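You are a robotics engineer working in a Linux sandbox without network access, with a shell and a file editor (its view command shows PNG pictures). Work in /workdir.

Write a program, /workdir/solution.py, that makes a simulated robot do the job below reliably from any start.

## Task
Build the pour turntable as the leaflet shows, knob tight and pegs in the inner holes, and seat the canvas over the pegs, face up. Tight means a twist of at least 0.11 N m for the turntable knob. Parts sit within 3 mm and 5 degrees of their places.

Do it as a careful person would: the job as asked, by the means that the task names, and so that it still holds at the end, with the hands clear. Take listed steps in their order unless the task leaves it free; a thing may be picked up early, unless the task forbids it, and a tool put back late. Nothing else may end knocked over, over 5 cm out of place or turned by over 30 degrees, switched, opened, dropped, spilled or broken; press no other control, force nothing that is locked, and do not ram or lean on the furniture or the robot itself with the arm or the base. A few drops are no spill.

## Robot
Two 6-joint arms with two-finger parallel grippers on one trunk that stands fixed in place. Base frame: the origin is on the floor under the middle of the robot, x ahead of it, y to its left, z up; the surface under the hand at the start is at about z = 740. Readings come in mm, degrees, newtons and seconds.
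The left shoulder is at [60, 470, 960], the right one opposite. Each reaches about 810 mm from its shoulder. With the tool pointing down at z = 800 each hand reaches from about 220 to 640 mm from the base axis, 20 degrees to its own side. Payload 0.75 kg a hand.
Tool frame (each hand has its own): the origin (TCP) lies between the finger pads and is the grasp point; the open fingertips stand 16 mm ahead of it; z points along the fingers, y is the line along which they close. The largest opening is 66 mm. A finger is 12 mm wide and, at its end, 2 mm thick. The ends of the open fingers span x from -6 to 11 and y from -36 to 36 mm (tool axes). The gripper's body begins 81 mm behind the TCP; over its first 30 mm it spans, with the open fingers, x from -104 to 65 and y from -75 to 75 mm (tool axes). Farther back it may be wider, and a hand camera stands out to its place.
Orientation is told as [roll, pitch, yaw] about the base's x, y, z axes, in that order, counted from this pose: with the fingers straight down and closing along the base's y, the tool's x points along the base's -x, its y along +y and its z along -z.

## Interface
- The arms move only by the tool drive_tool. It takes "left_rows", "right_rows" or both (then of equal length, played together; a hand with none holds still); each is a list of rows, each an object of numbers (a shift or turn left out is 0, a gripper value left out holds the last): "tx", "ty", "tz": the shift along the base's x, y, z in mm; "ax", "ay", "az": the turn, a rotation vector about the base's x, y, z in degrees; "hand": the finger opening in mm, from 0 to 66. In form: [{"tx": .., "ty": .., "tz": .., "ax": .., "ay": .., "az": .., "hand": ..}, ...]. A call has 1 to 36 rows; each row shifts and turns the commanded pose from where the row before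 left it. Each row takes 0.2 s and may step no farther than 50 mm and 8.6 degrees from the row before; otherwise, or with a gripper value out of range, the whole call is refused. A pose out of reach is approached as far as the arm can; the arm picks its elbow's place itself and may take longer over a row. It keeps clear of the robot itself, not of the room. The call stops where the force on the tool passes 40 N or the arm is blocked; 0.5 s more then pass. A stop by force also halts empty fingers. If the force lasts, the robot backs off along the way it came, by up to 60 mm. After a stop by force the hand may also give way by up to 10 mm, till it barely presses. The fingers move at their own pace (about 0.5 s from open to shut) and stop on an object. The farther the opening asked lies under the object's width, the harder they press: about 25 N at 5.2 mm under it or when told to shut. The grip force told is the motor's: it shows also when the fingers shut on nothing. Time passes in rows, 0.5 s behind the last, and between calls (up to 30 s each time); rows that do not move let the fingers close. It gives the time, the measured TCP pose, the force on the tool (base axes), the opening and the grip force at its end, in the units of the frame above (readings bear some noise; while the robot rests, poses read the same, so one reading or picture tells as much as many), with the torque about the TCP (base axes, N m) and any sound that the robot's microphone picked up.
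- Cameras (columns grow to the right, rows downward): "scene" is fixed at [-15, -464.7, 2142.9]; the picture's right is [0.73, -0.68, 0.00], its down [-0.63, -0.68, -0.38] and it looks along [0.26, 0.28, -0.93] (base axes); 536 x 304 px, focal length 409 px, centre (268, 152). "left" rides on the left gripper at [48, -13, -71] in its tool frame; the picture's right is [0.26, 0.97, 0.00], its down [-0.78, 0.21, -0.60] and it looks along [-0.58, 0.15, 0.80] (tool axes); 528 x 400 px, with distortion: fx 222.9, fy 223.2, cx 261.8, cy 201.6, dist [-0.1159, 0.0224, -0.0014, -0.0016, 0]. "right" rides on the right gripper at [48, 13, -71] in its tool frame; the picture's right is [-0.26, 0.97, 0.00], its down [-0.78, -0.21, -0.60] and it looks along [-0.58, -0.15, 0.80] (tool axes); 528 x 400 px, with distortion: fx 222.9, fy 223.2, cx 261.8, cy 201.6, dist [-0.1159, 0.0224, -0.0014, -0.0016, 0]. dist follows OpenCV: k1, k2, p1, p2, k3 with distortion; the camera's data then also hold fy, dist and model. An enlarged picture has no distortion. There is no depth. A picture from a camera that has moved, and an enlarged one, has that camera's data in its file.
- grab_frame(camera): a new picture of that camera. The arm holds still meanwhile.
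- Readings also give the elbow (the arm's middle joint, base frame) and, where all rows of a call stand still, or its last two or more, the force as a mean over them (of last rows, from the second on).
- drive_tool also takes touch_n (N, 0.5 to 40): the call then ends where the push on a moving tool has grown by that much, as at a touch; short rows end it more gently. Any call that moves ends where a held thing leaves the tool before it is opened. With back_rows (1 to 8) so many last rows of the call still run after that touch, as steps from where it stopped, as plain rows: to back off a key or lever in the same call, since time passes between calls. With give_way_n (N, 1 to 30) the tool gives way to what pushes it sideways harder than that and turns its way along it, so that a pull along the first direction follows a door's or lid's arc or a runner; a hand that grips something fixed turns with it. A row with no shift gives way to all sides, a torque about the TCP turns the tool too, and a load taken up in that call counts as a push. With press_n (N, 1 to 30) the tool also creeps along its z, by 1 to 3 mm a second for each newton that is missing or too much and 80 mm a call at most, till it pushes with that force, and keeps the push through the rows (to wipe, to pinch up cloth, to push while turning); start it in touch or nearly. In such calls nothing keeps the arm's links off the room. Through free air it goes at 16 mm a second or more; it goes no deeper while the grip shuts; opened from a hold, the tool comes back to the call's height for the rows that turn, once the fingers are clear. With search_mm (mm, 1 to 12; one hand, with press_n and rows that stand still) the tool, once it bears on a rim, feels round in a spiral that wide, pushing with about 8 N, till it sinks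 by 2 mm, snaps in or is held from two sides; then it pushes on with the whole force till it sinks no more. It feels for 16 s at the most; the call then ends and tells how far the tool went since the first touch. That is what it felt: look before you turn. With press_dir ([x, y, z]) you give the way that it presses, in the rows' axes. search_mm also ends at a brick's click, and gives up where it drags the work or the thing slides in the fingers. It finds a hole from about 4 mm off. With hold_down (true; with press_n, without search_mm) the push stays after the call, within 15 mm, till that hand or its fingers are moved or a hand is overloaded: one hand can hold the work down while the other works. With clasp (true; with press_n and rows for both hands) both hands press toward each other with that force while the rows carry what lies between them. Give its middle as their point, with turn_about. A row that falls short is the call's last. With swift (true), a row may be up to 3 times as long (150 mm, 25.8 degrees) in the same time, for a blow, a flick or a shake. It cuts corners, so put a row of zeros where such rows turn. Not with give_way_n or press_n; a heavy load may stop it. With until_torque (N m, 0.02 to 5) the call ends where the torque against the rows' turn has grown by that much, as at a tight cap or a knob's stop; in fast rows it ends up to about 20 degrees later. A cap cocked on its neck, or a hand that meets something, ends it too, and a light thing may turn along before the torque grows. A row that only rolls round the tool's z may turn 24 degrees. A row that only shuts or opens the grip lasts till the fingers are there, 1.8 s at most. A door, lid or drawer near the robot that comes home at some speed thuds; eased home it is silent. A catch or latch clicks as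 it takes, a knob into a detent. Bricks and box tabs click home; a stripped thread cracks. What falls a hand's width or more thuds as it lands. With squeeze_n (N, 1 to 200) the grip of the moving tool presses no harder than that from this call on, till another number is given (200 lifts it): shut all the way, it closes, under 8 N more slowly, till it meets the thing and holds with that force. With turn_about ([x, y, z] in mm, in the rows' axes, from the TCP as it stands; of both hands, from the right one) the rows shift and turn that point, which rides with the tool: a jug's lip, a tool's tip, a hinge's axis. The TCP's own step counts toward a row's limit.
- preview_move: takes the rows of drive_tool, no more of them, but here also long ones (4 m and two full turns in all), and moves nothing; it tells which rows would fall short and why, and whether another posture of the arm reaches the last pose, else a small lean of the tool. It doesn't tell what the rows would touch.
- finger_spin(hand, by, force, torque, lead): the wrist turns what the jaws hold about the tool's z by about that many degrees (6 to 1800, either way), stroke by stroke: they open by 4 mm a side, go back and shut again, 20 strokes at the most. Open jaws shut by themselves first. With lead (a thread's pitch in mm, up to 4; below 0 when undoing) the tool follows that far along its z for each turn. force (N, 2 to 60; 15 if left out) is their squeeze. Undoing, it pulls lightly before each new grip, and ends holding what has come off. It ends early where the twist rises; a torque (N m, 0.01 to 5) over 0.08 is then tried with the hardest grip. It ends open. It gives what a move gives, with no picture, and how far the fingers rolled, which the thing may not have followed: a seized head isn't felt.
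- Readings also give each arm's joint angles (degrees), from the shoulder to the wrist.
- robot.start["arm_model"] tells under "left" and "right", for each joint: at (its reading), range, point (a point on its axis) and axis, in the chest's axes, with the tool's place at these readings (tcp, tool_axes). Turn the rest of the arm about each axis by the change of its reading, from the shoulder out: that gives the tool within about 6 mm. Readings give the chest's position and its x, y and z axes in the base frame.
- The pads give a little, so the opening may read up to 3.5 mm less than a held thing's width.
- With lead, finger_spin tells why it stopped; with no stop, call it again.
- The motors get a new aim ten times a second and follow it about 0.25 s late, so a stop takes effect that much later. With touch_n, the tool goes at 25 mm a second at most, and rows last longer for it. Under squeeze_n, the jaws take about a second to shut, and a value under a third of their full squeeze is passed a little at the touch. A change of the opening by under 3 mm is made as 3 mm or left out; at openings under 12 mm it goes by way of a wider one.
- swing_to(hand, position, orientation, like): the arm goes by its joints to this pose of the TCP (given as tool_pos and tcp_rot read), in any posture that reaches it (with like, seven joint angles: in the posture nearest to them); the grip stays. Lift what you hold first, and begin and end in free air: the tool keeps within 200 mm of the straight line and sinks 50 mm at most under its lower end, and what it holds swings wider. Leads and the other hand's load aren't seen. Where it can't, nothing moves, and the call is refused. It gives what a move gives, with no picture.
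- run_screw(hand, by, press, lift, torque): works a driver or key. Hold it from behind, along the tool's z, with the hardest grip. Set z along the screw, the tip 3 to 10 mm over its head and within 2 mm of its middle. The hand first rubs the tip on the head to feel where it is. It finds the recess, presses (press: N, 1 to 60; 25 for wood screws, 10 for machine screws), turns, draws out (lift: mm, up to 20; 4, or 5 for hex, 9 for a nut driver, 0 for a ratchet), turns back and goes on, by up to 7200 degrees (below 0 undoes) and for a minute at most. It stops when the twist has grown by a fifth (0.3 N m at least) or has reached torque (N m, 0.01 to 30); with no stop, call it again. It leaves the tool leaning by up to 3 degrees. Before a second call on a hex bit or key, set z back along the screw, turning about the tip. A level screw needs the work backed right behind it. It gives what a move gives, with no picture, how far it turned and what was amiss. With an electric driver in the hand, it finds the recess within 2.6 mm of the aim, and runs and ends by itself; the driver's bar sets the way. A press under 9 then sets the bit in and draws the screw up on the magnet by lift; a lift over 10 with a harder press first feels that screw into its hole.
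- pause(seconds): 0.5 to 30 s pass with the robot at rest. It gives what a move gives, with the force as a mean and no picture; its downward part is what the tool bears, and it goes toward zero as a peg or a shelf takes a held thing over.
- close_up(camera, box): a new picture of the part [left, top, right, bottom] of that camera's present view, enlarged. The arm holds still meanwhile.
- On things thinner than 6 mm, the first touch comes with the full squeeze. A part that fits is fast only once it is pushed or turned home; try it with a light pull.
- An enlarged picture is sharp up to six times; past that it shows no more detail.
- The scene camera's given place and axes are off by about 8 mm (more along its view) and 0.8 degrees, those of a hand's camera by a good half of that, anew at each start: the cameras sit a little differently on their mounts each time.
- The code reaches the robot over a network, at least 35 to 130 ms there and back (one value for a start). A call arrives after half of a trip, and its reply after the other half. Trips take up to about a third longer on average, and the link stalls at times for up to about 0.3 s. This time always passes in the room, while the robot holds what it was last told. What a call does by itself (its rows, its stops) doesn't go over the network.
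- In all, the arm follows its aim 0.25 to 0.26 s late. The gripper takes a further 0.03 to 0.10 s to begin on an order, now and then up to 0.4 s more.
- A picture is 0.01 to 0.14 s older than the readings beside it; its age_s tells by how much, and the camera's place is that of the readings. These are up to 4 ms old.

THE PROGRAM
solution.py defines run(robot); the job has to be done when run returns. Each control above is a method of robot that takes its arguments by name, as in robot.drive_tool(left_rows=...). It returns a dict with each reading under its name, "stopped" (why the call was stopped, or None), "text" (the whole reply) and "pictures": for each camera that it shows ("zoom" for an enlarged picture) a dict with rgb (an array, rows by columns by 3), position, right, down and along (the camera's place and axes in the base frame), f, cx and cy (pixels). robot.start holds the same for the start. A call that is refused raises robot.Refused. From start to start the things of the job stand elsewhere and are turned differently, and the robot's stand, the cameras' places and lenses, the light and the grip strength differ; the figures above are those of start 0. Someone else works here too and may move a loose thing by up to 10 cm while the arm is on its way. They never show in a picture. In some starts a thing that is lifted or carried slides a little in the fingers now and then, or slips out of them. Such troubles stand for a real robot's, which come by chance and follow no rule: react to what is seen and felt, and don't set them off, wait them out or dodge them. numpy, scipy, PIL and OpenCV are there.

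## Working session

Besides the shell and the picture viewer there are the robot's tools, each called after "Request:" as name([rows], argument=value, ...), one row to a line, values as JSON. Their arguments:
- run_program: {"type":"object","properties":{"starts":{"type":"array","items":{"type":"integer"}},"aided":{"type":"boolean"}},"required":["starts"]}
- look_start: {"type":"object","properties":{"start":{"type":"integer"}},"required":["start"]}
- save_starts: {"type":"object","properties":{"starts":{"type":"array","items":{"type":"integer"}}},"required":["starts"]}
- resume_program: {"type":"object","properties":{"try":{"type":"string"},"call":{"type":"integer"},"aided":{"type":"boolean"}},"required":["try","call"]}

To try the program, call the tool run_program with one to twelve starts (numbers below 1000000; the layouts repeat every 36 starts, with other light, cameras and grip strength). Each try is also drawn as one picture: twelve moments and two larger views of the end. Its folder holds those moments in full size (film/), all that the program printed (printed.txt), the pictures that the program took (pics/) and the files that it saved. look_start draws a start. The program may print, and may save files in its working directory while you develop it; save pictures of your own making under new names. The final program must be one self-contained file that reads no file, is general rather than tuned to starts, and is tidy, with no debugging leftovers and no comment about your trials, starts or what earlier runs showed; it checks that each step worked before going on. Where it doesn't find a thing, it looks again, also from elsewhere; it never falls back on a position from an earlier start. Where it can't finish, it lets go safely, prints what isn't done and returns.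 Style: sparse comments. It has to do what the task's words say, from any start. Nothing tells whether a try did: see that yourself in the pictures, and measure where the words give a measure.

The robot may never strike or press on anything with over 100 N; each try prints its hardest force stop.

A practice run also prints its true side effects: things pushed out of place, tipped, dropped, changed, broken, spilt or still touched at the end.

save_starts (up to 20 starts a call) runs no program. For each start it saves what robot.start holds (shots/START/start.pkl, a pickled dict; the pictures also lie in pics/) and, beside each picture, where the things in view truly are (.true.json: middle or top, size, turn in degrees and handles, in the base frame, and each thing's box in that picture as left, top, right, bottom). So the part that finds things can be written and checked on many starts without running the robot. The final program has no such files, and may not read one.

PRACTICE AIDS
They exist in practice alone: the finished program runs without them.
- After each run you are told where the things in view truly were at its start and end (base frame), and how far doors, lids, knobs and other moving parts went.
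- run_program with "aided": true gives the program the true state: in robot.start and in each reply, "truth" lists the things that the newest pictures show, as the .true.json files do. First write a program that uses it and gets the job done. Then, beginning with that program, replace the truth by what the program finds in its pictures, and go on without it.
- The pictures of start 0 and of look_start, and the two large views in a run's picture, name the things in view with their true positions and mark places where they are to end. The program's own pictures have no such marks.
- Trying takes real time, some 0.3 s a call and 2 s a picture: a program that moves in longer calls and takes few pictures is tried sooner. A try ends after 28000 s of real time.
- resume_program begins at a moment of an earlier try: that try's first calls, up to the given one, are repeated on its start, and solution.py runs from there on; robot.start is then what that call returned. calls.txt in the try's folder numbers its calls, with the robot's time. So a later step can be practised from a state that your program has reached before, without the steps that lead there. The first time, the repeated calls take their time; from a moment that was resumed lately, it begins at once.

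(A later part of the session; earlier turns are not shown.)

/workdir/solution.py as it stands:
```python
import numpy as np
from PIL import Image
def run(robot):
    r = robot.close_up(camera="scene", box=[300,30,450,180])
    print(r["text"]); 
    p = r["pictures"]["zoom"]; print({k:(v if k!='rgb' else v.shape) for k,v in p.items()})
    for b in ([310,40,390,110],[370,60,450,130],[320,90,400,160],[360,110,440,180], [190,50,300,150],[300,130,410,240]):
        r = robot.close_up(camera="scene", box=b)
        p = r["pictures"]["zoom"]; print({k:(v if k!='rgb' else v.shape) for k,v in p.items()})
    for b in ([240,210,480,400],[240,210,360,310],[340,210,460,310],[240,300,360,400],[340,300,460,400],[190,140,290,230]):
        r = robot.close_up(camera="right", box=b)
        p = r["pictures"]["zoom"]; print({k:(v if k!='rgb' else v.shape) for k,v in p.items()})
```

View /workdir/runs/003_start0/film.png

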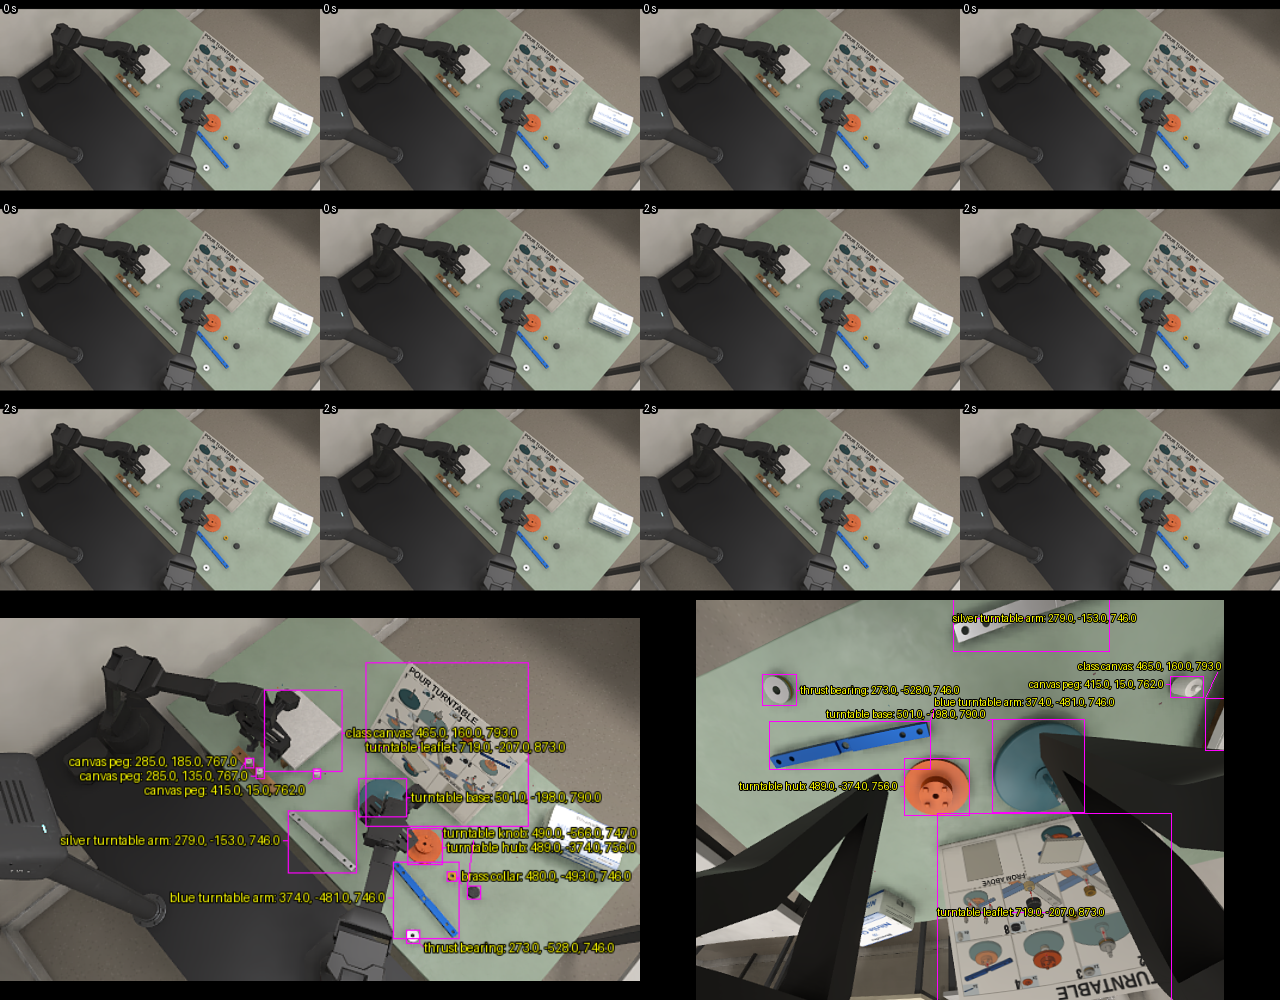

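```bash
cd /workdir; mkdir -p dev view; cat > dev/mont.py <<'EOF'
import sys
from PIL import Image, ImageDraw
def mont(files, out, cols=2, scale=1.0, rot=0):
    ims=[Image.open(f).convert('RGB') for f in files]
    if rot: ims=[i.rotate(rot,expand=True) for i in ims]
    ims=[i.resize((int(i.width*scale),int(i.height*scale)),Image.LANCZOS) for i in ims]
    w=max(i.width for i in ims); h=max(i.height for i in ims)
    rows=(len(ims)+cols-1)//cols
    M=Image.new('RGB',(w*cols,h*rows))
    d=ImageDraw.Draw(M)
    for k,i in enumerate(ims):
        M.paste(i,((k%cols)*w,(k//cols)*h))
        d.text(((k%cols)*w+3,(k//cols)*h+3),'/'.join(files[k].split('/')[-3::2])[-32:],fill=(255,255,0))
    M.save(out)
if __name__=='__main__':
    out=sys.argv[1]; cols=int(sys.argv[2]); scale=float(sys.argv[3]); 
    mont(sys.argv[4:],out,cols,scale)
EOF
python3 dev/mont.py view/a.png 2 1.4 runs/003_start0/pics/00[1-7]_zoom.png
python3 -c "
import sys; sys.path.insert(0,'dev')
from mont import *
mont(['runs/003_start0/pics/%03d_zoom.png'%i for i in range(8,14)],'view/b.png',2,1.3,180)"
```

```text
(no output)
```

View /workdir/view/a.png

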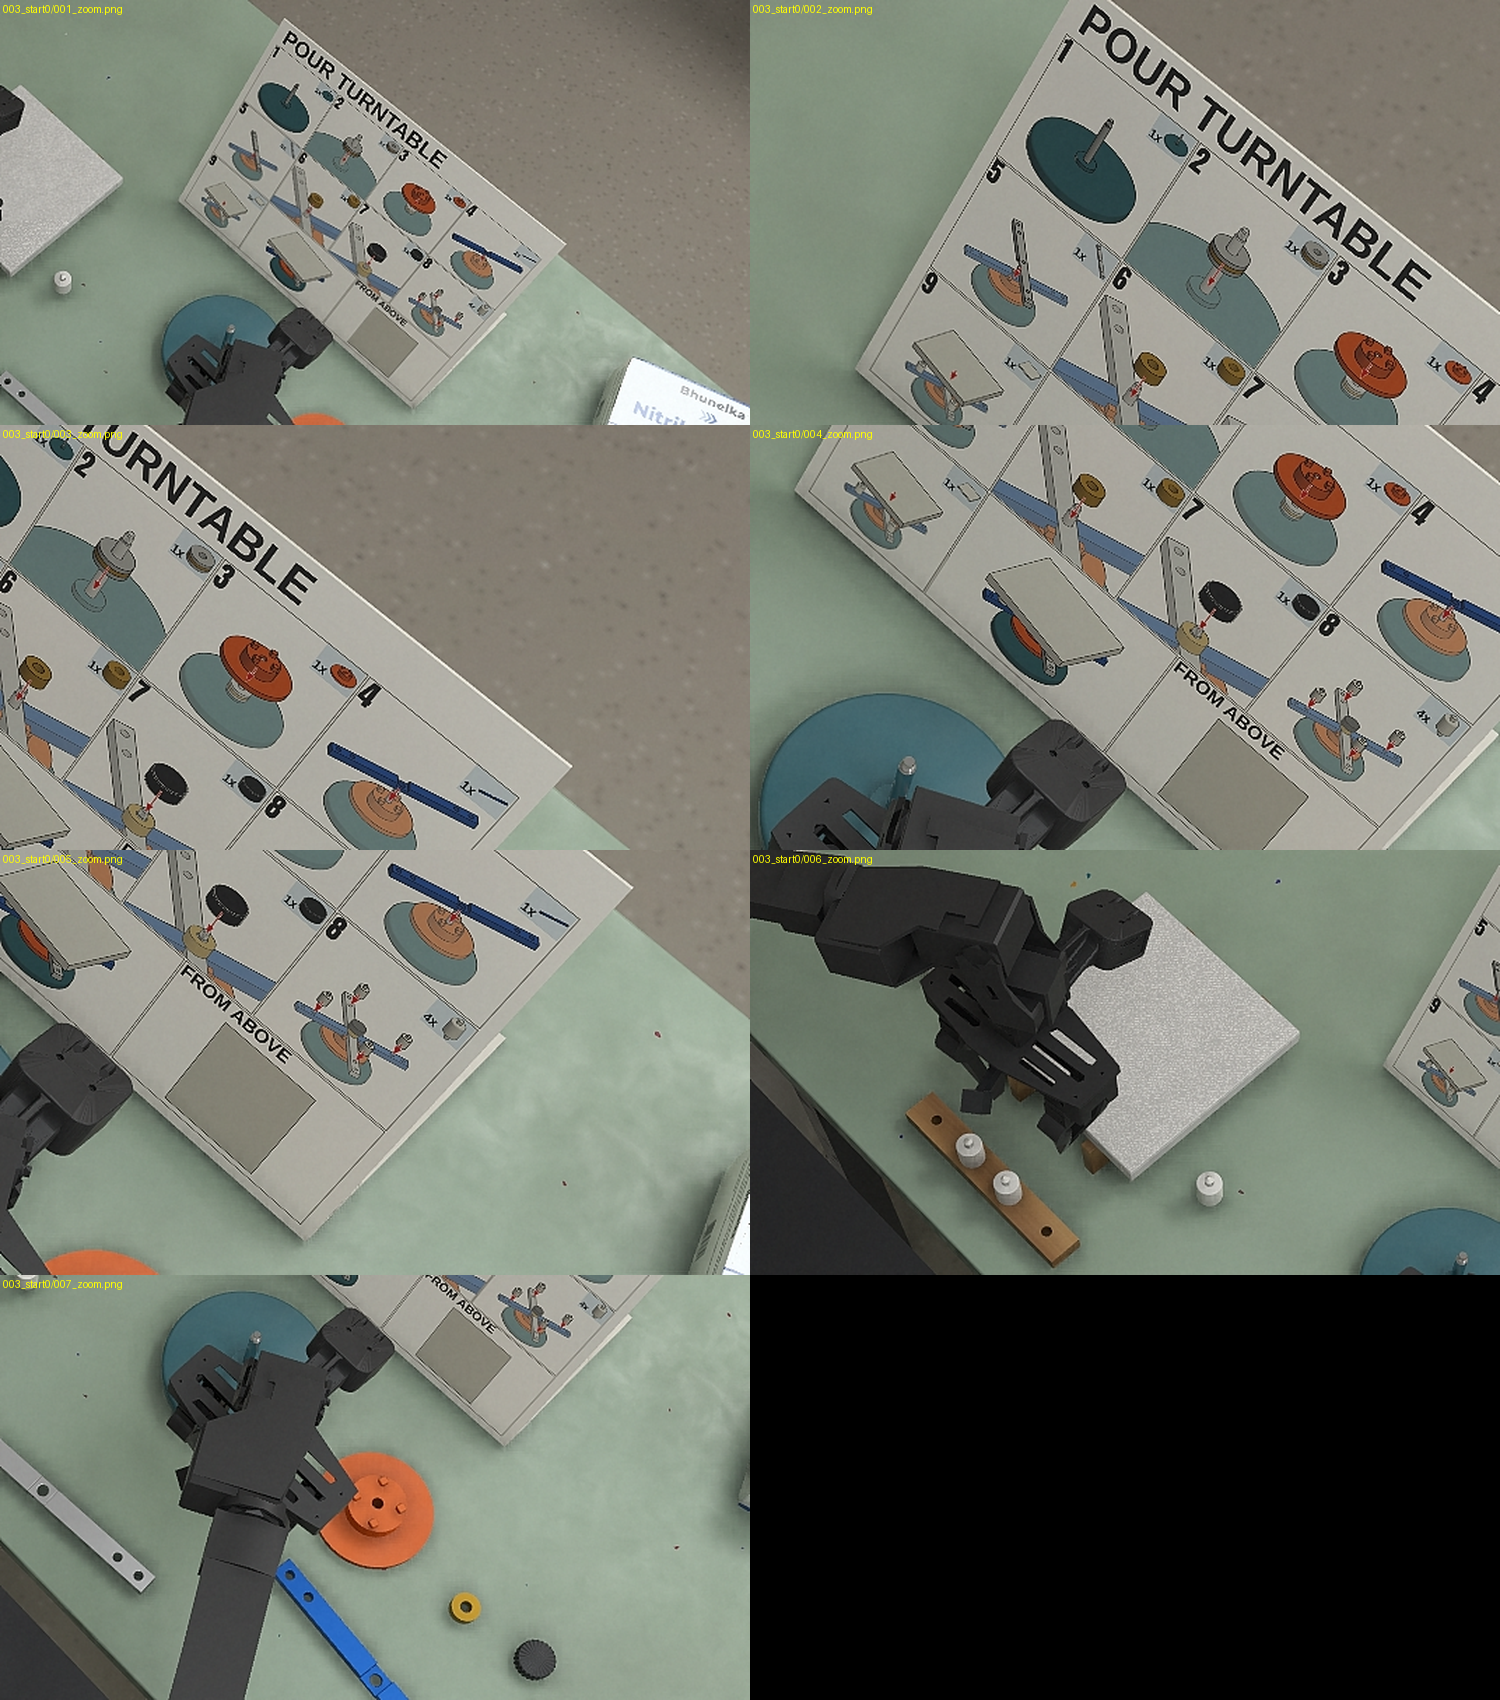

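View /workdir/view/b.png

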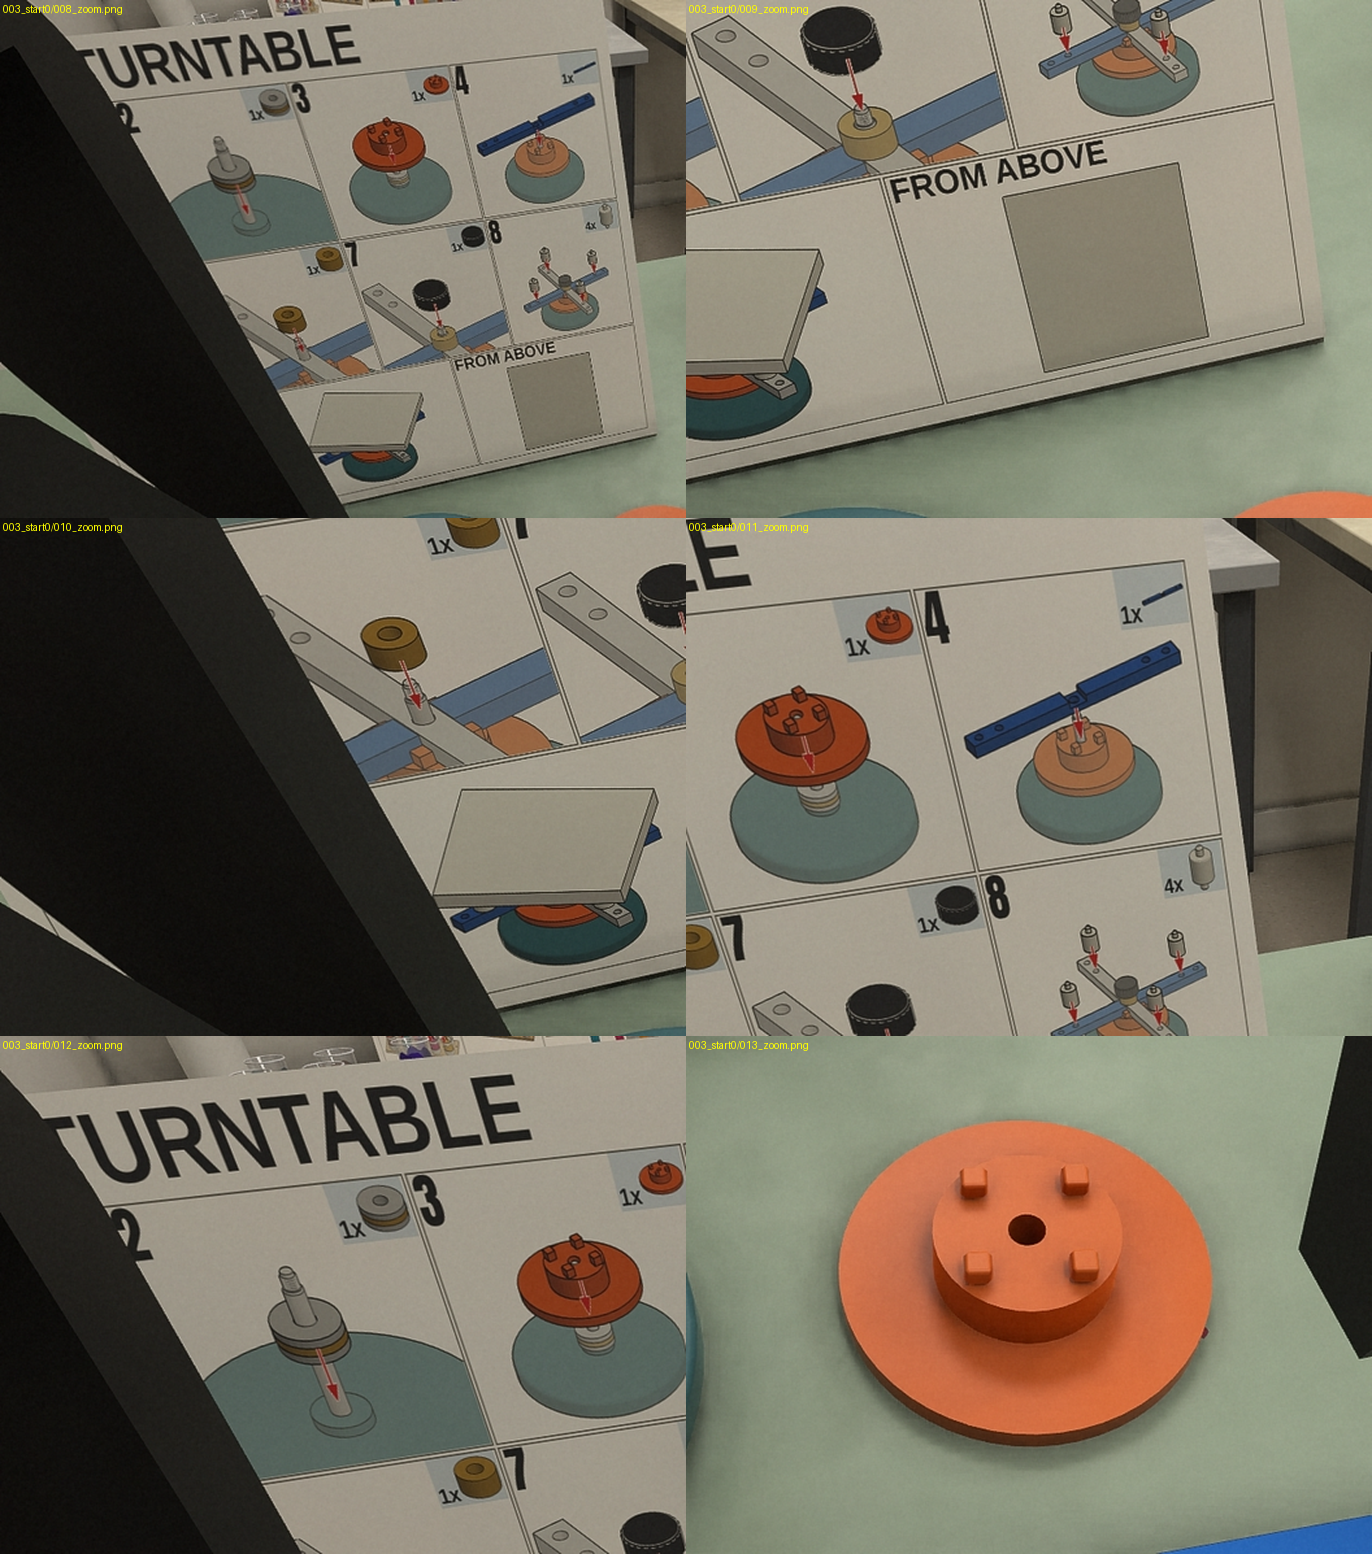

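```bash
cd /workdir; python3 dev/mont.py view/a.png 3 1.0 $(for i in 0 1 2 3 4 5 6 7 8 9 10 11; do echo shots/$i/pics/000_scene.png; done); python3 - <<'EOF'
import pickle, numpy as np
np.set_printoptions(precision=3,suppress=True,linewidth=200)
for s in range(12):
    d=pickle.load(open(f'/workdir/shots/{s}/start.pkl','rb'))
    p=d['pictures']['scene']
    print(s,p['position'],p['along'],p['right'],p['f'],p['rgb'].shape,d['chest position'],d['chest axes'][0], d['arm_model']['left']['point'][1])
    for h in ('left','right'):
        p=d['pictures'][h]
        from scipy.spatial.transform import Rotation as Ro
        R=Ro.from_euler('xyz',d[h+'_tcp_rot'],degrees=True).as_matrix()@np.diag([-1,1,-1])
        print('    ',h,R.T@(p['position']-d[h+'_tool_pos']),R.T@p['along'],R.T@p['right'],p['f'],p['fy'],p['cx'],p['cy'],p['dist'])
EOF
```

```text
0 [ -15.  -464.7 2142.9] [ 0.256  0.276 -0.926] [ 0.733 -0.68   0.   ] 409.1 (304, 536, 3) [0.0, -0.0, 960.1] [1.0, -0.0002, 0.0] [60.0, 470.0, 0.0]
     left [ 48.052 -12.533 -71.685] [-0.577  0.154  0.802] [ 0.256  0.967 -0.001] 222.9 223.2 261.8 201.6 [-0.116  0.022 -0.001 -0.002  0.   ]
     right [ 48.348  12.115 -70.512] [-0.577 -0.152  0.802] [-0.256  0.967 -0.001] 222.9 223.2 261.8 201.6 [-0.116  0.022 -0.001 -0.002  0.   ]
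1 [  67.9 -198.6 1839. ] [ 0.133  0.217 -0.967] [ 0.853 -0.522  0.   ] 284.6 (304, 536, 3) [-0.2, -0.2, 960.1] [1.0, -0.0002, 0.0] [60.0, 470.0, 0.0]
     left [ 48.302 -12.685 -71.472] [-0.577  0.152  0.803] [0.256 0.967 0.   ] 222.9 223.2 261.8 201.6 [-0.116  0.022 -0.001 -0.002  0.   ]
     right [ 48.692  12.364 -70.395] [-0.577 -0.153  0.803] [-0.256  0.967  0.   ] 222.9 223.2 261.8 201.6 [-0.116  0.022 -0.001 -0.002  0.   ]
2 [  93.8   -8.  2217.4] [ 0.265 -0.055 -0.963] [-0.204 -0.979  0.   ] 417.6 (304, 536, 3) [0.2, -0.0, 960.0] [1.0, -0.0002, 0.0] [60.0, 470.0, 0.0]
     left [ 47.343 -13.028 -70.311] [-0.576  0.151  0.803] [0.255 0.967 0.001] 222.9 223.2 261.8 201.6 [-0.116  0.022 -0.001 -0.002  0.   ]
     right [ 47.268  12.709 -70.344] [-0.576 -0.154  0.803] [-0.257  0.966  0.001] 222.9 223.2 261.8 201.6 [-0.116  0.022 -0.001 -0.002  0.   ]
3 [  44.7 -430.2 2180.5] [ 0.209  0.246 -0.946] [ 0.762 -0.647  0.   ] 413.9 (304, 536, 3) [0.2, 0.0, 960.0] [1.0, -0.0002, 0.0] [60.0, 470.0, 0.0]
     left [ 47.7   -12.512 -71.345] [-0.576  0.153  0.803] [ 0.255  0.967 -0.002] 222.9 223.2 261.8 201.6 [-0.116  0.022 -0.001 -0.002  0.   ]
     right [ 48.514  13.155 -70.226] [-0.576 -0.152  0.803] [-0.256  0.967 -0.001] 222.9 223.2 261.8 201.6 [-0.116  0.022 -0.001 -0.002  0.   ]
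4 [  81.4  -61.2 1860.8] [ 0.111  0.185 -0.976] [ 0.857 -0.515  0.   ] 241.1 (304, 536, 3) [0.1, -0.1, 959.8] [1.0, -0.0002, 0.0] [60.0, 470.0, 0.0]
     left [ 48.024 -12.886 -71.193] [-0.576  0.154  0.803] [ 0.258  0.966 -0.   ] 222.9 223.2 261.8 201.6 [-0.116  0.022 -0.001 -0.002  0.   ]
     right [ 47.992  12.102 -70.36 ] [-0.576 -0.151  0.803] [-0.255  0.967 -0.001] 222.9 223.2 261.8 201.6 [-0.116  0.022 -0.001 -0.002  0.   ]
5 [  53.4 -198.1 1884.2] [ 0.41   0.131 -0.903] [ 0.304 -0.953  0.   ] 417.6 (304, 536, 3) [0.1, -0.2, 960.0] [1.0, -0.0002, 0.0] [60.0, 470.0, 0.0]
     left [ 47.776 -12.559 -71.481] [-0.576  0.153  0.803] [ 0.256  0.967 -0.001] 222.9 223.2 261.8 201.6 [-0.116  0.022 -0.001 -0.002  0.   ]
     right [ 48.668  12.649 -70.298] [-0.576 -0.153  0.803] [-0.257  0.967 -0.   ] 222.9 223.2 261.8 201.6 [-0.116  0.022 -0.001 -0.002  0.   ]
6 [ 266.9    3.7 1899.6] [ 0.119 -0.01  -0.993] [-0.085 -0.996  0.   ] 318.3 (304, 536, 3) [-0.0, 0.1, 960.1] [1.0, -0.0002, 0.0] [60.0, 470.0, 0.0]
     left [ 48.176 -12.709 -71.626] [-0.577  0.151  0.802] [0.254 0.967 0.001] 222.9 223.2 261.8 201.6 [-0.116  0.022 -0.001 -0.002  0.   ]
     right [ 47.092  12.482 -70.389] [-0.577 -0.153  0.802] [-0.257  0.966 -0.001] 222.9 223.2 261.8 201.6 [-0.116  0.022 -0.001 -0.002  0.   ]
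7 [  84.5   41.  1831. ] [ 0.258  0.007 -0.966] [ 0.026 -1.     0.   ] 337.3 (304, 536, 3) [-0.1, -0.1, 960.1] [1.0, 0.0, 0.0] [60.0, 470.0, 0.0]
     left [ 48.077 -12.709 -71.534] [-0.575  0.154  0.803] [ 0.257  0.966 -0.001] 222.9 223.2 261.8 201.6 [-0.116  0.022 -0.001 -0.002  0.   ]
     right [ 48.292  12.131 -70.229] [-0.576 -0.152  0.803] [-0.255  0.967  0.   ] 222.9 223.2 261.8 201.6 [-0.116  0.022 -0.001 -0.002  0.   ]
8 [  95.5  -54.5 1939.1] [ 0.154  0.028 -0.988] [ 0.18  -0.984  0.   ] 320.1 (304, 536, 3) [0.0, 0.1, 960.2] [1.0, -0.0002, 0.0] [60.0, 470.0, 0.0]
     left [ 48.198 -13.162 -71.2  ] [-0.578  0.153  0.802] [ 0.254  0.967 -0.001] 222.9 223.2 261.8 201.6 [-0.116  0.022 -0.001 -0.002  0.   ]
     right [ 43.465  11.624 -64.648] [-0.578 -0.153  0.802] [-0.257  0.967 -0.001] 222.9 223.2 261.8 201.6 [-0.116  0.022 -0.001 -0.002  0.   ]
9 [  48.9   48.7 2198. ] [ 0.316 -0.079 -0.946] [-0.242 -0.97   0.   ] 417.6 (304, 536, 3) [0.0, -0.0, 960.1] [1.0, 0.0, 0.0] [60.0, 470.0, 0.0]
     left [ 47.998 -12.689 -71.268] [-0.577  0.153  0.802] [ 0.255  0.967 -0.001] 222.9 223.2 261.8 201.6 [-0.116  0.022 -0.001 -0.002  0.   ]
     right [ 48.342  12.337 -70.458] [-0.577 -0.153  0.802] [-0.256  0.967 -0.   ] 222.9 223.2 261.8 201.6 [-0.116  0.022 -0.001 -0.002  0.   ]
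10 [-151.6  -64.4 2196. ] [ 0.346  0.03  -0.938] [ 0.085 -0.996  0.   ] 417.6 (304, 536, 3) [-0.1, 0.1, 960.0] [1.0, 0.0, 0.0] [60.0, 470.0, 0.0]
     left [ 47.975 -12.701 -71.54 ] [-0.575  0.154  0.804] [ 0.256  0.967 -0.002] 222.9 223.2 261.8 201.6 [-0.116  0.022 -0.001 -0.002  0.   ]
     right [ 48.245  12.287 -70.342] [-0.575 -0.153  0.803] [-0.255  0.967  0.001] 222.9 223.2 261.8 201.6 [-0.116  0.022 -0.001 -0.002  0.   ]
11 [ 116.1  -13.5 1904.9] [ 0.182 -0.035 -0.983] [-0.188 -0.982  0.   ] 310.0 (304, 536, 3) [0.1, -0.1, 959.9] [1.0, 0.0, 0.0] [60.0, 470.0, 0.0]
     left [ 47.901 -12.809 -71.353] [-0.577  0.153  0.802] [0.258 0.966 0.001] 222.9 223.2 261.8 201.6 [-0.116  0.022 -0.001 -0.002  0.   ]
     right [ 48.566  13.172 -70.18 ] [-0.578 -0.152  0.802] [-0.254  0.967  0.001] 222.9 223.2 261.8 201.6 [-0.116  0.022 -0.001 -0.002  0.   ]
```

View /workdir/view/a.png

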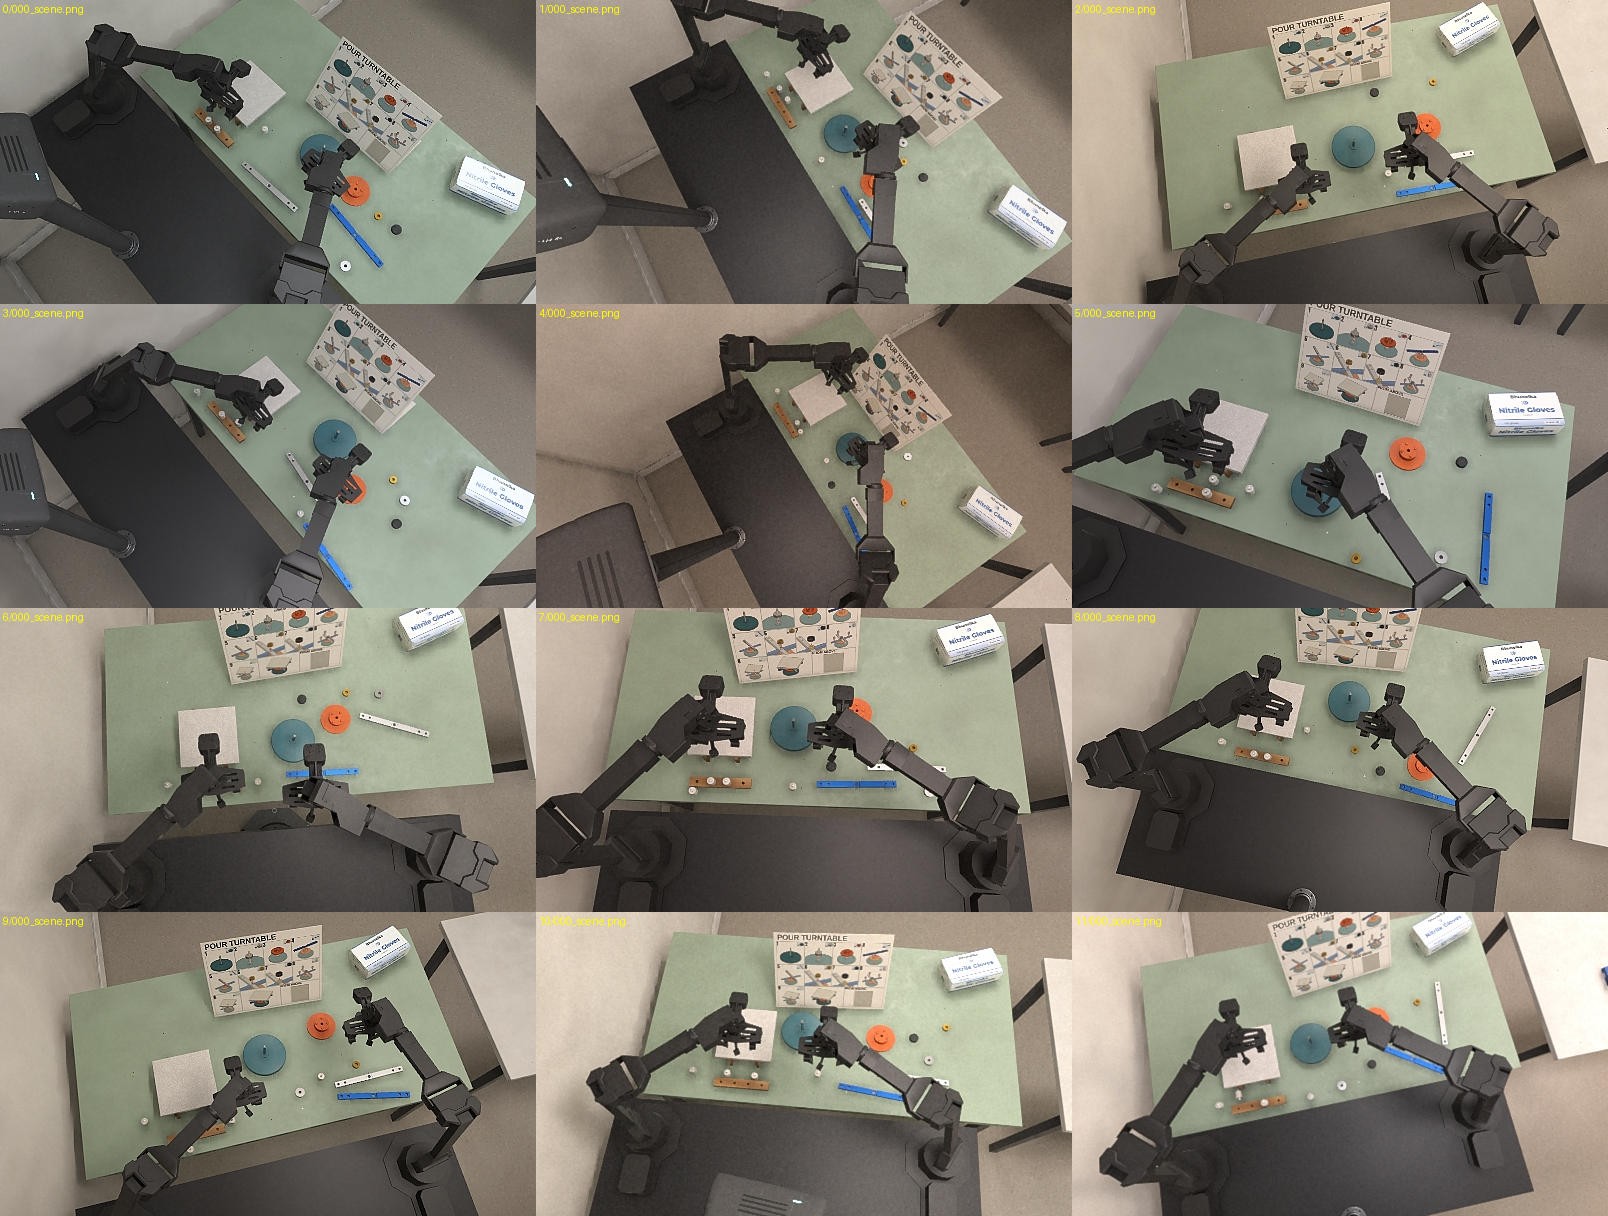

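```bash
cd /workdir; cat > dev/elib.py <<'EOF'
import numpy as np, pickle, time, os
from scipy.spatial.transform import Rotation as Ro
np.set_printoptions(precision=2, suppress=True, linewidth=200)
D0 = np.diag([-1., 1., -1.])
def rot(rpy): return Ro.from_euler('xyz', rpy, degrees=True).as_matrix() @ D0
class E:
    def __init__(s, robot):
        s.r = robot; s.last = dict(robot.start); s.log = []; s.n = 0
        s.cmd = {h: s.pose(h) for h in ('left', 'right')}
    def pose(s, h): return np.array(s.last[h + '_tool_pos'], float), rot(s.last[h + '_tcp_rot'])
    def call(s, name, tag='', **k):
        r = getattr(s.r, name)(**k); s.n += 1
        s.last.update({a: b for a, b in r.items()})
        s.log.append((s.n, name, tag, k, r))
        return r
    def goto(s, h, p, rpy=None, hand=None, step=30., quiet=False, **k):
        p0, R0 = s.cmd[h]; p = np.array(p, float)
        R = R0 if rpy is None else (rot(rpy) if np.shape(rpy) == (3,) else rpy)
        rv = Ro.from_matrix(R @ R0.T).as_rotvec(degrees=True); d = p - p0
        n = int(max(1, np.ceil(np.linalg.norm(d) / step), np.ceil(np.linalg.norm(rv) / 8)))
        row = dict(zip(('tx', 'ty', 'tz', 'ax', 'ay', 'az'), map(float, np.r_[d, rv] / n)))
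        if hand is not None: row['hand'] = hand
        while n > 0:
            r = s.call('drive_tool', **{h + '_rows': [row] * min(n, 36)}, **k); n -= 36
        s.cmd[h] = (p, R)
        if not quiet: s.show(h)
        return r
    def show(s, h):
        p, R = s.pose(h); pc, Rc = s.cmd[h]
        print(s.n, h, 'cmd', pc, 'err', p - pc, 'rerr', Ro.from_matrix(R @ Rc.T).as_rotvec(degrees=True), 'F', s.last[h + '_ft_force'], 'w', s.last[h + '_width'], s.last['stopped'], 't', s.last['clock'])
    def zoom(s, cam, P, half, tag=''):
        if cam == 'scene': c = s.r.start['pictures']['scene']; pos, M = c['position'], np.array([c['right'], c['down'], c['along']]); dist = np.zeros(5)
        else:
            p, R = s.pose(cam); sg = 1 if cam == 'right' else -1
            pos = p + R @ [48, 13 * sg, -71]; c = s.r.start['pictures'][cam]; dist = c['dist']
            M = np.array([[-.256 * sg, .967, 0], [-.776, -.206 * sg, -.596], [-.576, -.153 * sg, .803]]) @ R.T
        v = M @ (np.array(P) - pos); x = v[:2] / v[2]; r2 = x @ x
        u = x * (1 + dist[0] * r2 + dist[1] * r2 * r2) * c['f'] + [c['cx'], c['cy']]
        H, W = c['rgb'].shape[:2]; hw = np.array([half, half * H / W])
        u = np.clip(u, hw, [W, H] - hw)
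        return s.call('close_up', tag, camera=cam, box=[float(a) for a in np.r_[u - hw, u + hw]])
    def save(s): pickle.dump((s.r.start, s.log), open('log.pkl', 'wb'))
EOF
cat > dev/e1.py <<'EOF'
def run(robot):
    e = E(robot)
    print(os.getcwd(), os.path.exists('/workdir/dev/elib.py'), [a for a in dir(robot) if not a.startswith('_')])
    T = {t['name']: t for t in robot.start['truth']}
    print(robot.start['truth'][0])
    t0=time.time()
    r = e.goto('left', [250, 500, 1050]); print(r['text'], list(r), list(r['pictures']), time.time()-t0)
    for i in range(3): e.goto('left', [250, 500, 1050])
    r = e.call('pause', seconds=2); e.show('left'); print(r['text'])
    e.goto('right', [250, -600, 1050])
    r = e.call('grab_frame', camera='scene'); print(r['text'], list(r))
    e.zoom('scene', T['turntable base']['centre'], 45, 'base')
    e.zoom('scene', T['class canvas']['centre'], 60, 'canvas')
    for name, hz, half in (('thrust bearing', 60, 50), ('blue turntable arm', 60, 60), ('brass collar', 50, 44), ('turntable knob', 50, 44), ('turntable hub', 70, 90), ('silver turntable arm', 60, 60)):
        c = np.array(T[name]['centre'])
        e.goto('right', [c[0], c[1], 900])
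        e.goto('right', c + [0, 0, hz])
        e.call('grab_frame', name, camera='right')
        e.zoom('right', c, half, name)
        e.goto('right', [c[0], c[1], 900])
    c = np.array(T['turntable base']['centre'])
    e.goto('right', [c[0]-50, c[1], 900])
    e.call('grab_frame', 'base', camera='right')
    e.zoom('right', c, 100, 'base')
    e.zoom('right', c+[0,0,40], 44, 'base')
    e.save()
EOF
cat dev/elib.py dev/e1.py > solution.py
```

```text
(no output)
```

Request:
run_program(starts=[0], aided=true)

```text
start 0: the program ran to its end; ended at 43 s after 43 calls; force stops 0; side effects: none; picture: runs/004_start0/film.png
truly, at the start (base frame, mm): turntable base middle [501.0, -198.0, 790.0], turned 95.0 degrees; thrust bearing middle [273.0, -528.0, 746.0], turned 94.0 degrees; turntable hub middle [489.0, -374.0, 756.0], turned 75.0 degrees; blue turntable arm middle [374.0, -481.0, 746.0], turned -96.0 degrees; silver turntable arm middle [279.0, -153.0, 746.0], turned 94.0 degrees; brass collar middle [480.0, -493.0, 746.0], turned 42.0 degrees; canvas peg middle [390.0, 360.0, 762.0], turned -59.0 degrees; canvas peg middle [285.0, 185.0, 767.0], turned -90.0 degrees; canvas peg middle [285.0, 135.0, 767.0], turned -90.0 degrees; canvas peg middle [415.0, 15.0, 762.0], turned 83.0 degrees; class canvas middle [465.0, 160.0, 793.0], turned -90.0 degrees; turntable knob middle [490.0, -566.0, 747.0], turned 80.0 degrees; turntable leaflet middle [719.0, -207.0, 873.0], turned -90.0 degrees
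truly, at the end (base frame, mm): turntable base middle [501.0, -198.0, 790.0], turned 95.0 degrees; thrust bearing middle [318.0, -494.0, 746.0], turned 91.0 degrees; turntable hub middle [489.0, -374.0, 756.0], turned 75.0 degrees; blue turntable arm middle [374.0, -481.0, 746.0], turned -96.0 degrees; silver turntable arm middle [279.0, -153.0, 746.0], turned 94.0 degrees; brass collar middle [480.0, -493.0, 746.0], turned 42.0 degrees; canvas peg middle [390.0, 360.0, 762.0], turned -59.0 degrees; canvas peg middle [285.0, 185.0, 767.0], turned -90.0 degrees; canvas peg middle [285.0, 135.0, 767.0], turned -90.0 degrees; canvas peg middle [415.0, 15.0, 762.0], turned 83.0 degrees; class canvas middle [465.0, 160.0, 793.0], turned -90.0 degrees; turntable knob middle [490.0, -566.0, 747.0], turned 80.0 degrees; turntable leaflet middle [719.0, -207.0, 873.0], turned -90.0 degrees

right_elbow: [93.0, -451.0, 1263.0]
chest position: [0.0, -0.0, 960.1]
chest axes: [[1.0, 0.0, 0.0], [0.0, 1.0, 0.0], [0.0, 0.0, 1.0]]
6 right cmd [ 250. -600. 1050.] err [-1.4  3.8  2.4] rerr [ 0.4 -0.6  0.1] F [-3.4, 2.0, -3.7] w 66.0 None t 11.4
taken ['stopped', 'text', 'taken', 'truth', 'pictures']
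10 right cmd [ 273. -528.  900.] err [-0.3  0.   7. ] rerr [ 0.4 -1.  -0.1] F [0.4, -0.6, 2.4] w 66.0 None t 13.7
11 right cmd [ 273. -528.  806.] err [0.5 0.7 6.8] rerr [ 0.3 -1.  -0.1] F [0.3, -0.5, 2.8] w 66.0 None t 15.1
14 right cmd [ 273. -528.  900.] err [-4.4  2.7 -3.5] rerr [0.9  0.6  0.09] F [1.0, -0.2, -3.4] w 66.0 None t 16.8
15 right cmd [ 374. -481.  900.] err [-4.9  0.9  2.6] rerr [ 0.5 -0.5 -0.1] F [-5.0, 0.3, -0.8] w 66.0 None t 18.2
16 right cmd [ 374. -481.  806.] err [0.2 0.6 6.7] rerr [ 0.4 -0.5 -0.1] F [0.5, -0.5, 2.9] w 66.0 None t 19.6
19 right cmd [ 374. -481.  900.] err [-5.5  1.4 -8.7] rerr [ 0.6   1.4  -0.01] F [0.1, 0.0, -4.3] w 66.0 None t 21.2
20 right cmd [ 480. -493.  900.] err [-4.9  2.8  0.8] rerr [ 0.6 -0.1 -0.1] F [-5.7, 0.5, -0.9] w 66.0 None t 22.7
21 right cmd [ 480. -493.  796.] err [-0.9  1.3  4.8] rerr [ 0.5 -0.4 -0.1] F [1.2, -0.3, 2.3] w 66.0 None t 24.1
24 right cmd [ 480. -493.  900.] err [ -5.7   2.  -15.6] rerr [0.69 1.9  0.08] F [0.5, -0.4, -3.8] w 66.0 None t 25.8
25 right cmd [ 490. -566.  900.] err [-3.4  2.5  0.1] rerr [ 0.5  0.  -0.1] F [-6.4, 2.0, -0.1] w 66.0 None t 27.0
26 right cmd [ 490. -566.  797.] err [-1.2  1.2  5.3] rerr [ 0.5 -0.4 -0.2] F [0.7, 0.1, 3.0] w 66.0 None t 28.4
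29 right cmd [ 490. -566.  900.] err [ -5.9   2.9 -16.1] rerr [ 1.1   2.   -0.12] F [0.5, -0.4, -4.1] w 66.0 None t 30.0
30 right cmd [ 489. -374.  900.] err [-2.4 -1.3 -1.7] rerr [ 0.4  0.3 -0.1] F [-5.7, -1.5, -1.0] w 66.0 None t 32.0
31 right cmd [ 489. -374.  826.] err [-0.2 -0.2  5.5] rerr [ 0.5 -0.3 -0.1] F [1.6, -0.5, 2.2] w 66.0 None t 33.3
34 right cmd [ 489. -374.  900.] err [ -5.5  -1.2 -16.5] rerr [-0.   2.  -0.1] F [0.8, -1.0, -3.6] w 66.0 None t 34.7
35 right cmd [ 279. -153.  900.] err [-2.1 -3.5 -2.1] rerr [-0.4 -0.  -0.1] F [-2.7, -3.6, -1.2] w 66.0 None t 37.5
36 right cmd [ 279. -153.  806.] err [-0.6  1.4  5. ] rerr [ 0.3 -0.5 -0. ] F [0.7, 1.3, 2.8] w 66.0 None t 39.0
39 right cmd [ 279. -153.  900.] err [ -2.7  -4.3 -12.3] rerr [-1.6   0.6  -0.18] F [-0.4, -0.3, -3.0] w 66.0 None t 40.6
40 right cmd [ 451. -198.  900.] err [-4.1 -0.6  0.3] rerr [-0.1 -0.2  0. ] F [-6.5, -4.1, -0.6] w 66.0 None t 42.4
```

```bash
cd /workdir; head -c 2600 runs/004_start0/printed.txt; ls runs/004_start0 runs/004_start0/pics | tr '\n' ' '
```

```text
/workdir/runs/004_start0 True ['Refused', 'start']
{'name': 'turntable base', 'centre': [501.0, -198.0, 790.0], 'size': [160.0, 160.0, 100.0], 'yaw': 95.0, 'tilt': 0, 'foot_top_z': [740.0, 840.0]}
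1 left cmd [ 250.  500. 1050.] err [ 1.2 -0.1  6.1] rerr [-1.1   0.4  -0.19] F [3.8, 1.0, 2.4] w 66.0 None t 3.6
clock: 3.6
left_tool_pos: [251.2, 499.9, 1056.1]
left_tcp_rot: [-0.5, 0.7, -0.3]
left_ft_force: [3.8, 1.0, 2.4]
left_ft_torque: [0.03, -0.14, 0.03]
left_width: 66.0
left_gripper_force: 0.2
left_joint angles: [-9.3, -31.0, 0.0, 119.5, 0.4, 92.4, -9.6]
left_elbow: [-42.1, 453.1, 1248.0]
right_tool_pos: [345.3, -304.9, 999.6]
right_tcp_rot: [-0.4, 0.3, 0.1]
right_ft_force: [2.0, 0.7, 1.9]
right_ft_torque: [-0.05, 0.16, 0.0]
right_width: 66.0
right_gripper_force: 0.1
right_joint angles: [30.2, -4.1, 0.0, 106.4, -0.2, 78.1, 30.0]
right_elbow: [93.0, -451.0, 1263.0]
left joints allow a turn about the tool's z of: [160.0, -180.0]
chest position: [0.0, -0.0, 960.1]
chest axes: [[1.0, 0.0, 0.0], [0.0, 1.0, 0.0], [0.0, 0.0, 1.0]] ['stopped', 'text', 'clock', 'left_tool_pos', 'left_tcp_rot', 'left_ft_force', 'left_ft_torque', 'left_width', 'left_gripper_force', 'left_joint angles', 'left_elbow', 'right_tool_pos', 'right_tcp_rot', 'right_ft_force', 'right_ft_torque', 'right_width', 'right_gripper_force', 'right_joint angles', 'right_elbow', "left joints allow a turn about the tool's z of", 'chest position', 'chest axes', 'truth', 'pictures'] [] 1.7505311965942383
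2 left cmd [ 250.  500. 1050.] err [0.7 1.3 5.9] rerr [-1.2   0.5   0.11] F [5.2, -0.4, 1.6] w 66.0 None t 4.4
3 left cmd [ 250.  500. 1050.] err [0.5 1.3 5.8] rerr [-1.2   0.5   0.11] F [4.2, 0.2, 1.6] w 66.0 None t 5.2
4 left cmd [ 250.  500. 1050.] err [0.4 1.3 5.7] rerr [-1.2   0.5   0.11] F [4.7, -0.4, 2.1] w 66.0 None t 6.0
5 left cmd [ 250.  500. 1050.] err [-0.1  1.2  5.3] rerr [-1.2   0.5   0.11] F [4.1, -1.0, 0.7] w 66.0 None t 8.6
clock: 8.6
left_tool_pos: [249.9, 501.2, 1055.3]
left_tcp_rot: [-0.6, 0.8, 0.0]
left_ft_force: [4.1, -1.0, 0.7]
left_mean force: [4.12, -0.1, 1.06]
left_ft_torque: [0.09, -0.04, 0.02]
left_width: 66.0
left_gripper_force: 0.0
left_joint angles: [-9.8, -31.1, 0.0, 119.7, 0.4, 92.4, -9.8]
left_elbow: [-42.9, 452.1, 1248.0]
right_tool_pos: [345.1, -305.1, 999.2]
right_tcp_rot: [-0.4, 0.3, 0.2]
right_ft_force: [0.8, 0.3, 0.9]
right_mean force: [1.16, 0.34, 0.7]
right_ft_torque: [-0.03, 0.1, 0.04]
right_width: 66.0
right_gripper_force: 0.0
right_joint angles: [30.2, -4.1, 0.0, 106.5, -0.2, 78.1, 30.0]
right_elbow: [93.0, -451.0, 1263.0]
chest position: [0.0, -0.0, 960.1]
runs/004_start0: calls.txt film film.png log.pkl pics printed.txt solution.py  runs/004_start0/pics: 000_left.json 000_left.png 000_right.json 000_right.png 000_scene.json 000_scene.png 009_scene.json 009_scene.png 010_zoom.json 010_zoom.png 011_zoom.json 011_zoom.png 014_right.json 014_right.png 015_zoom.json 015_zoom.png 020_right.json 020_right.png 021_zoom.json 021_zoom.png 026_right.json 026_right.png 027_zoom.json 027_zoom.png 032_right.json 032_right.png 033_zoom.json 033_zoom.png 037_right.json 037_right.png 038_zoom.json 038_zoom.png 044_right.json 044_right.png 045_zoom.json 045_zoom.png 048_right.json 048_right.png 049_zoom.json 049_zoom.png 050_zoom.json 050_zoom.png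 
```

```bash
cd /workdir; P=runs/004_start0/pics; python3 dev/mont.py view/a.png 3 1.0 $P/014_right.png $P/015_zoom.png $P/021_zoom.png $P/027_zoom.png $P/033_zoom.png $P/038_zoom.png $P/045_zoom.png $P/048_right.png $P/049_zoom.png $P/050_zoom.png $P/010_zoom.png $P/011_zoom.png
```

```text
(no output)
```

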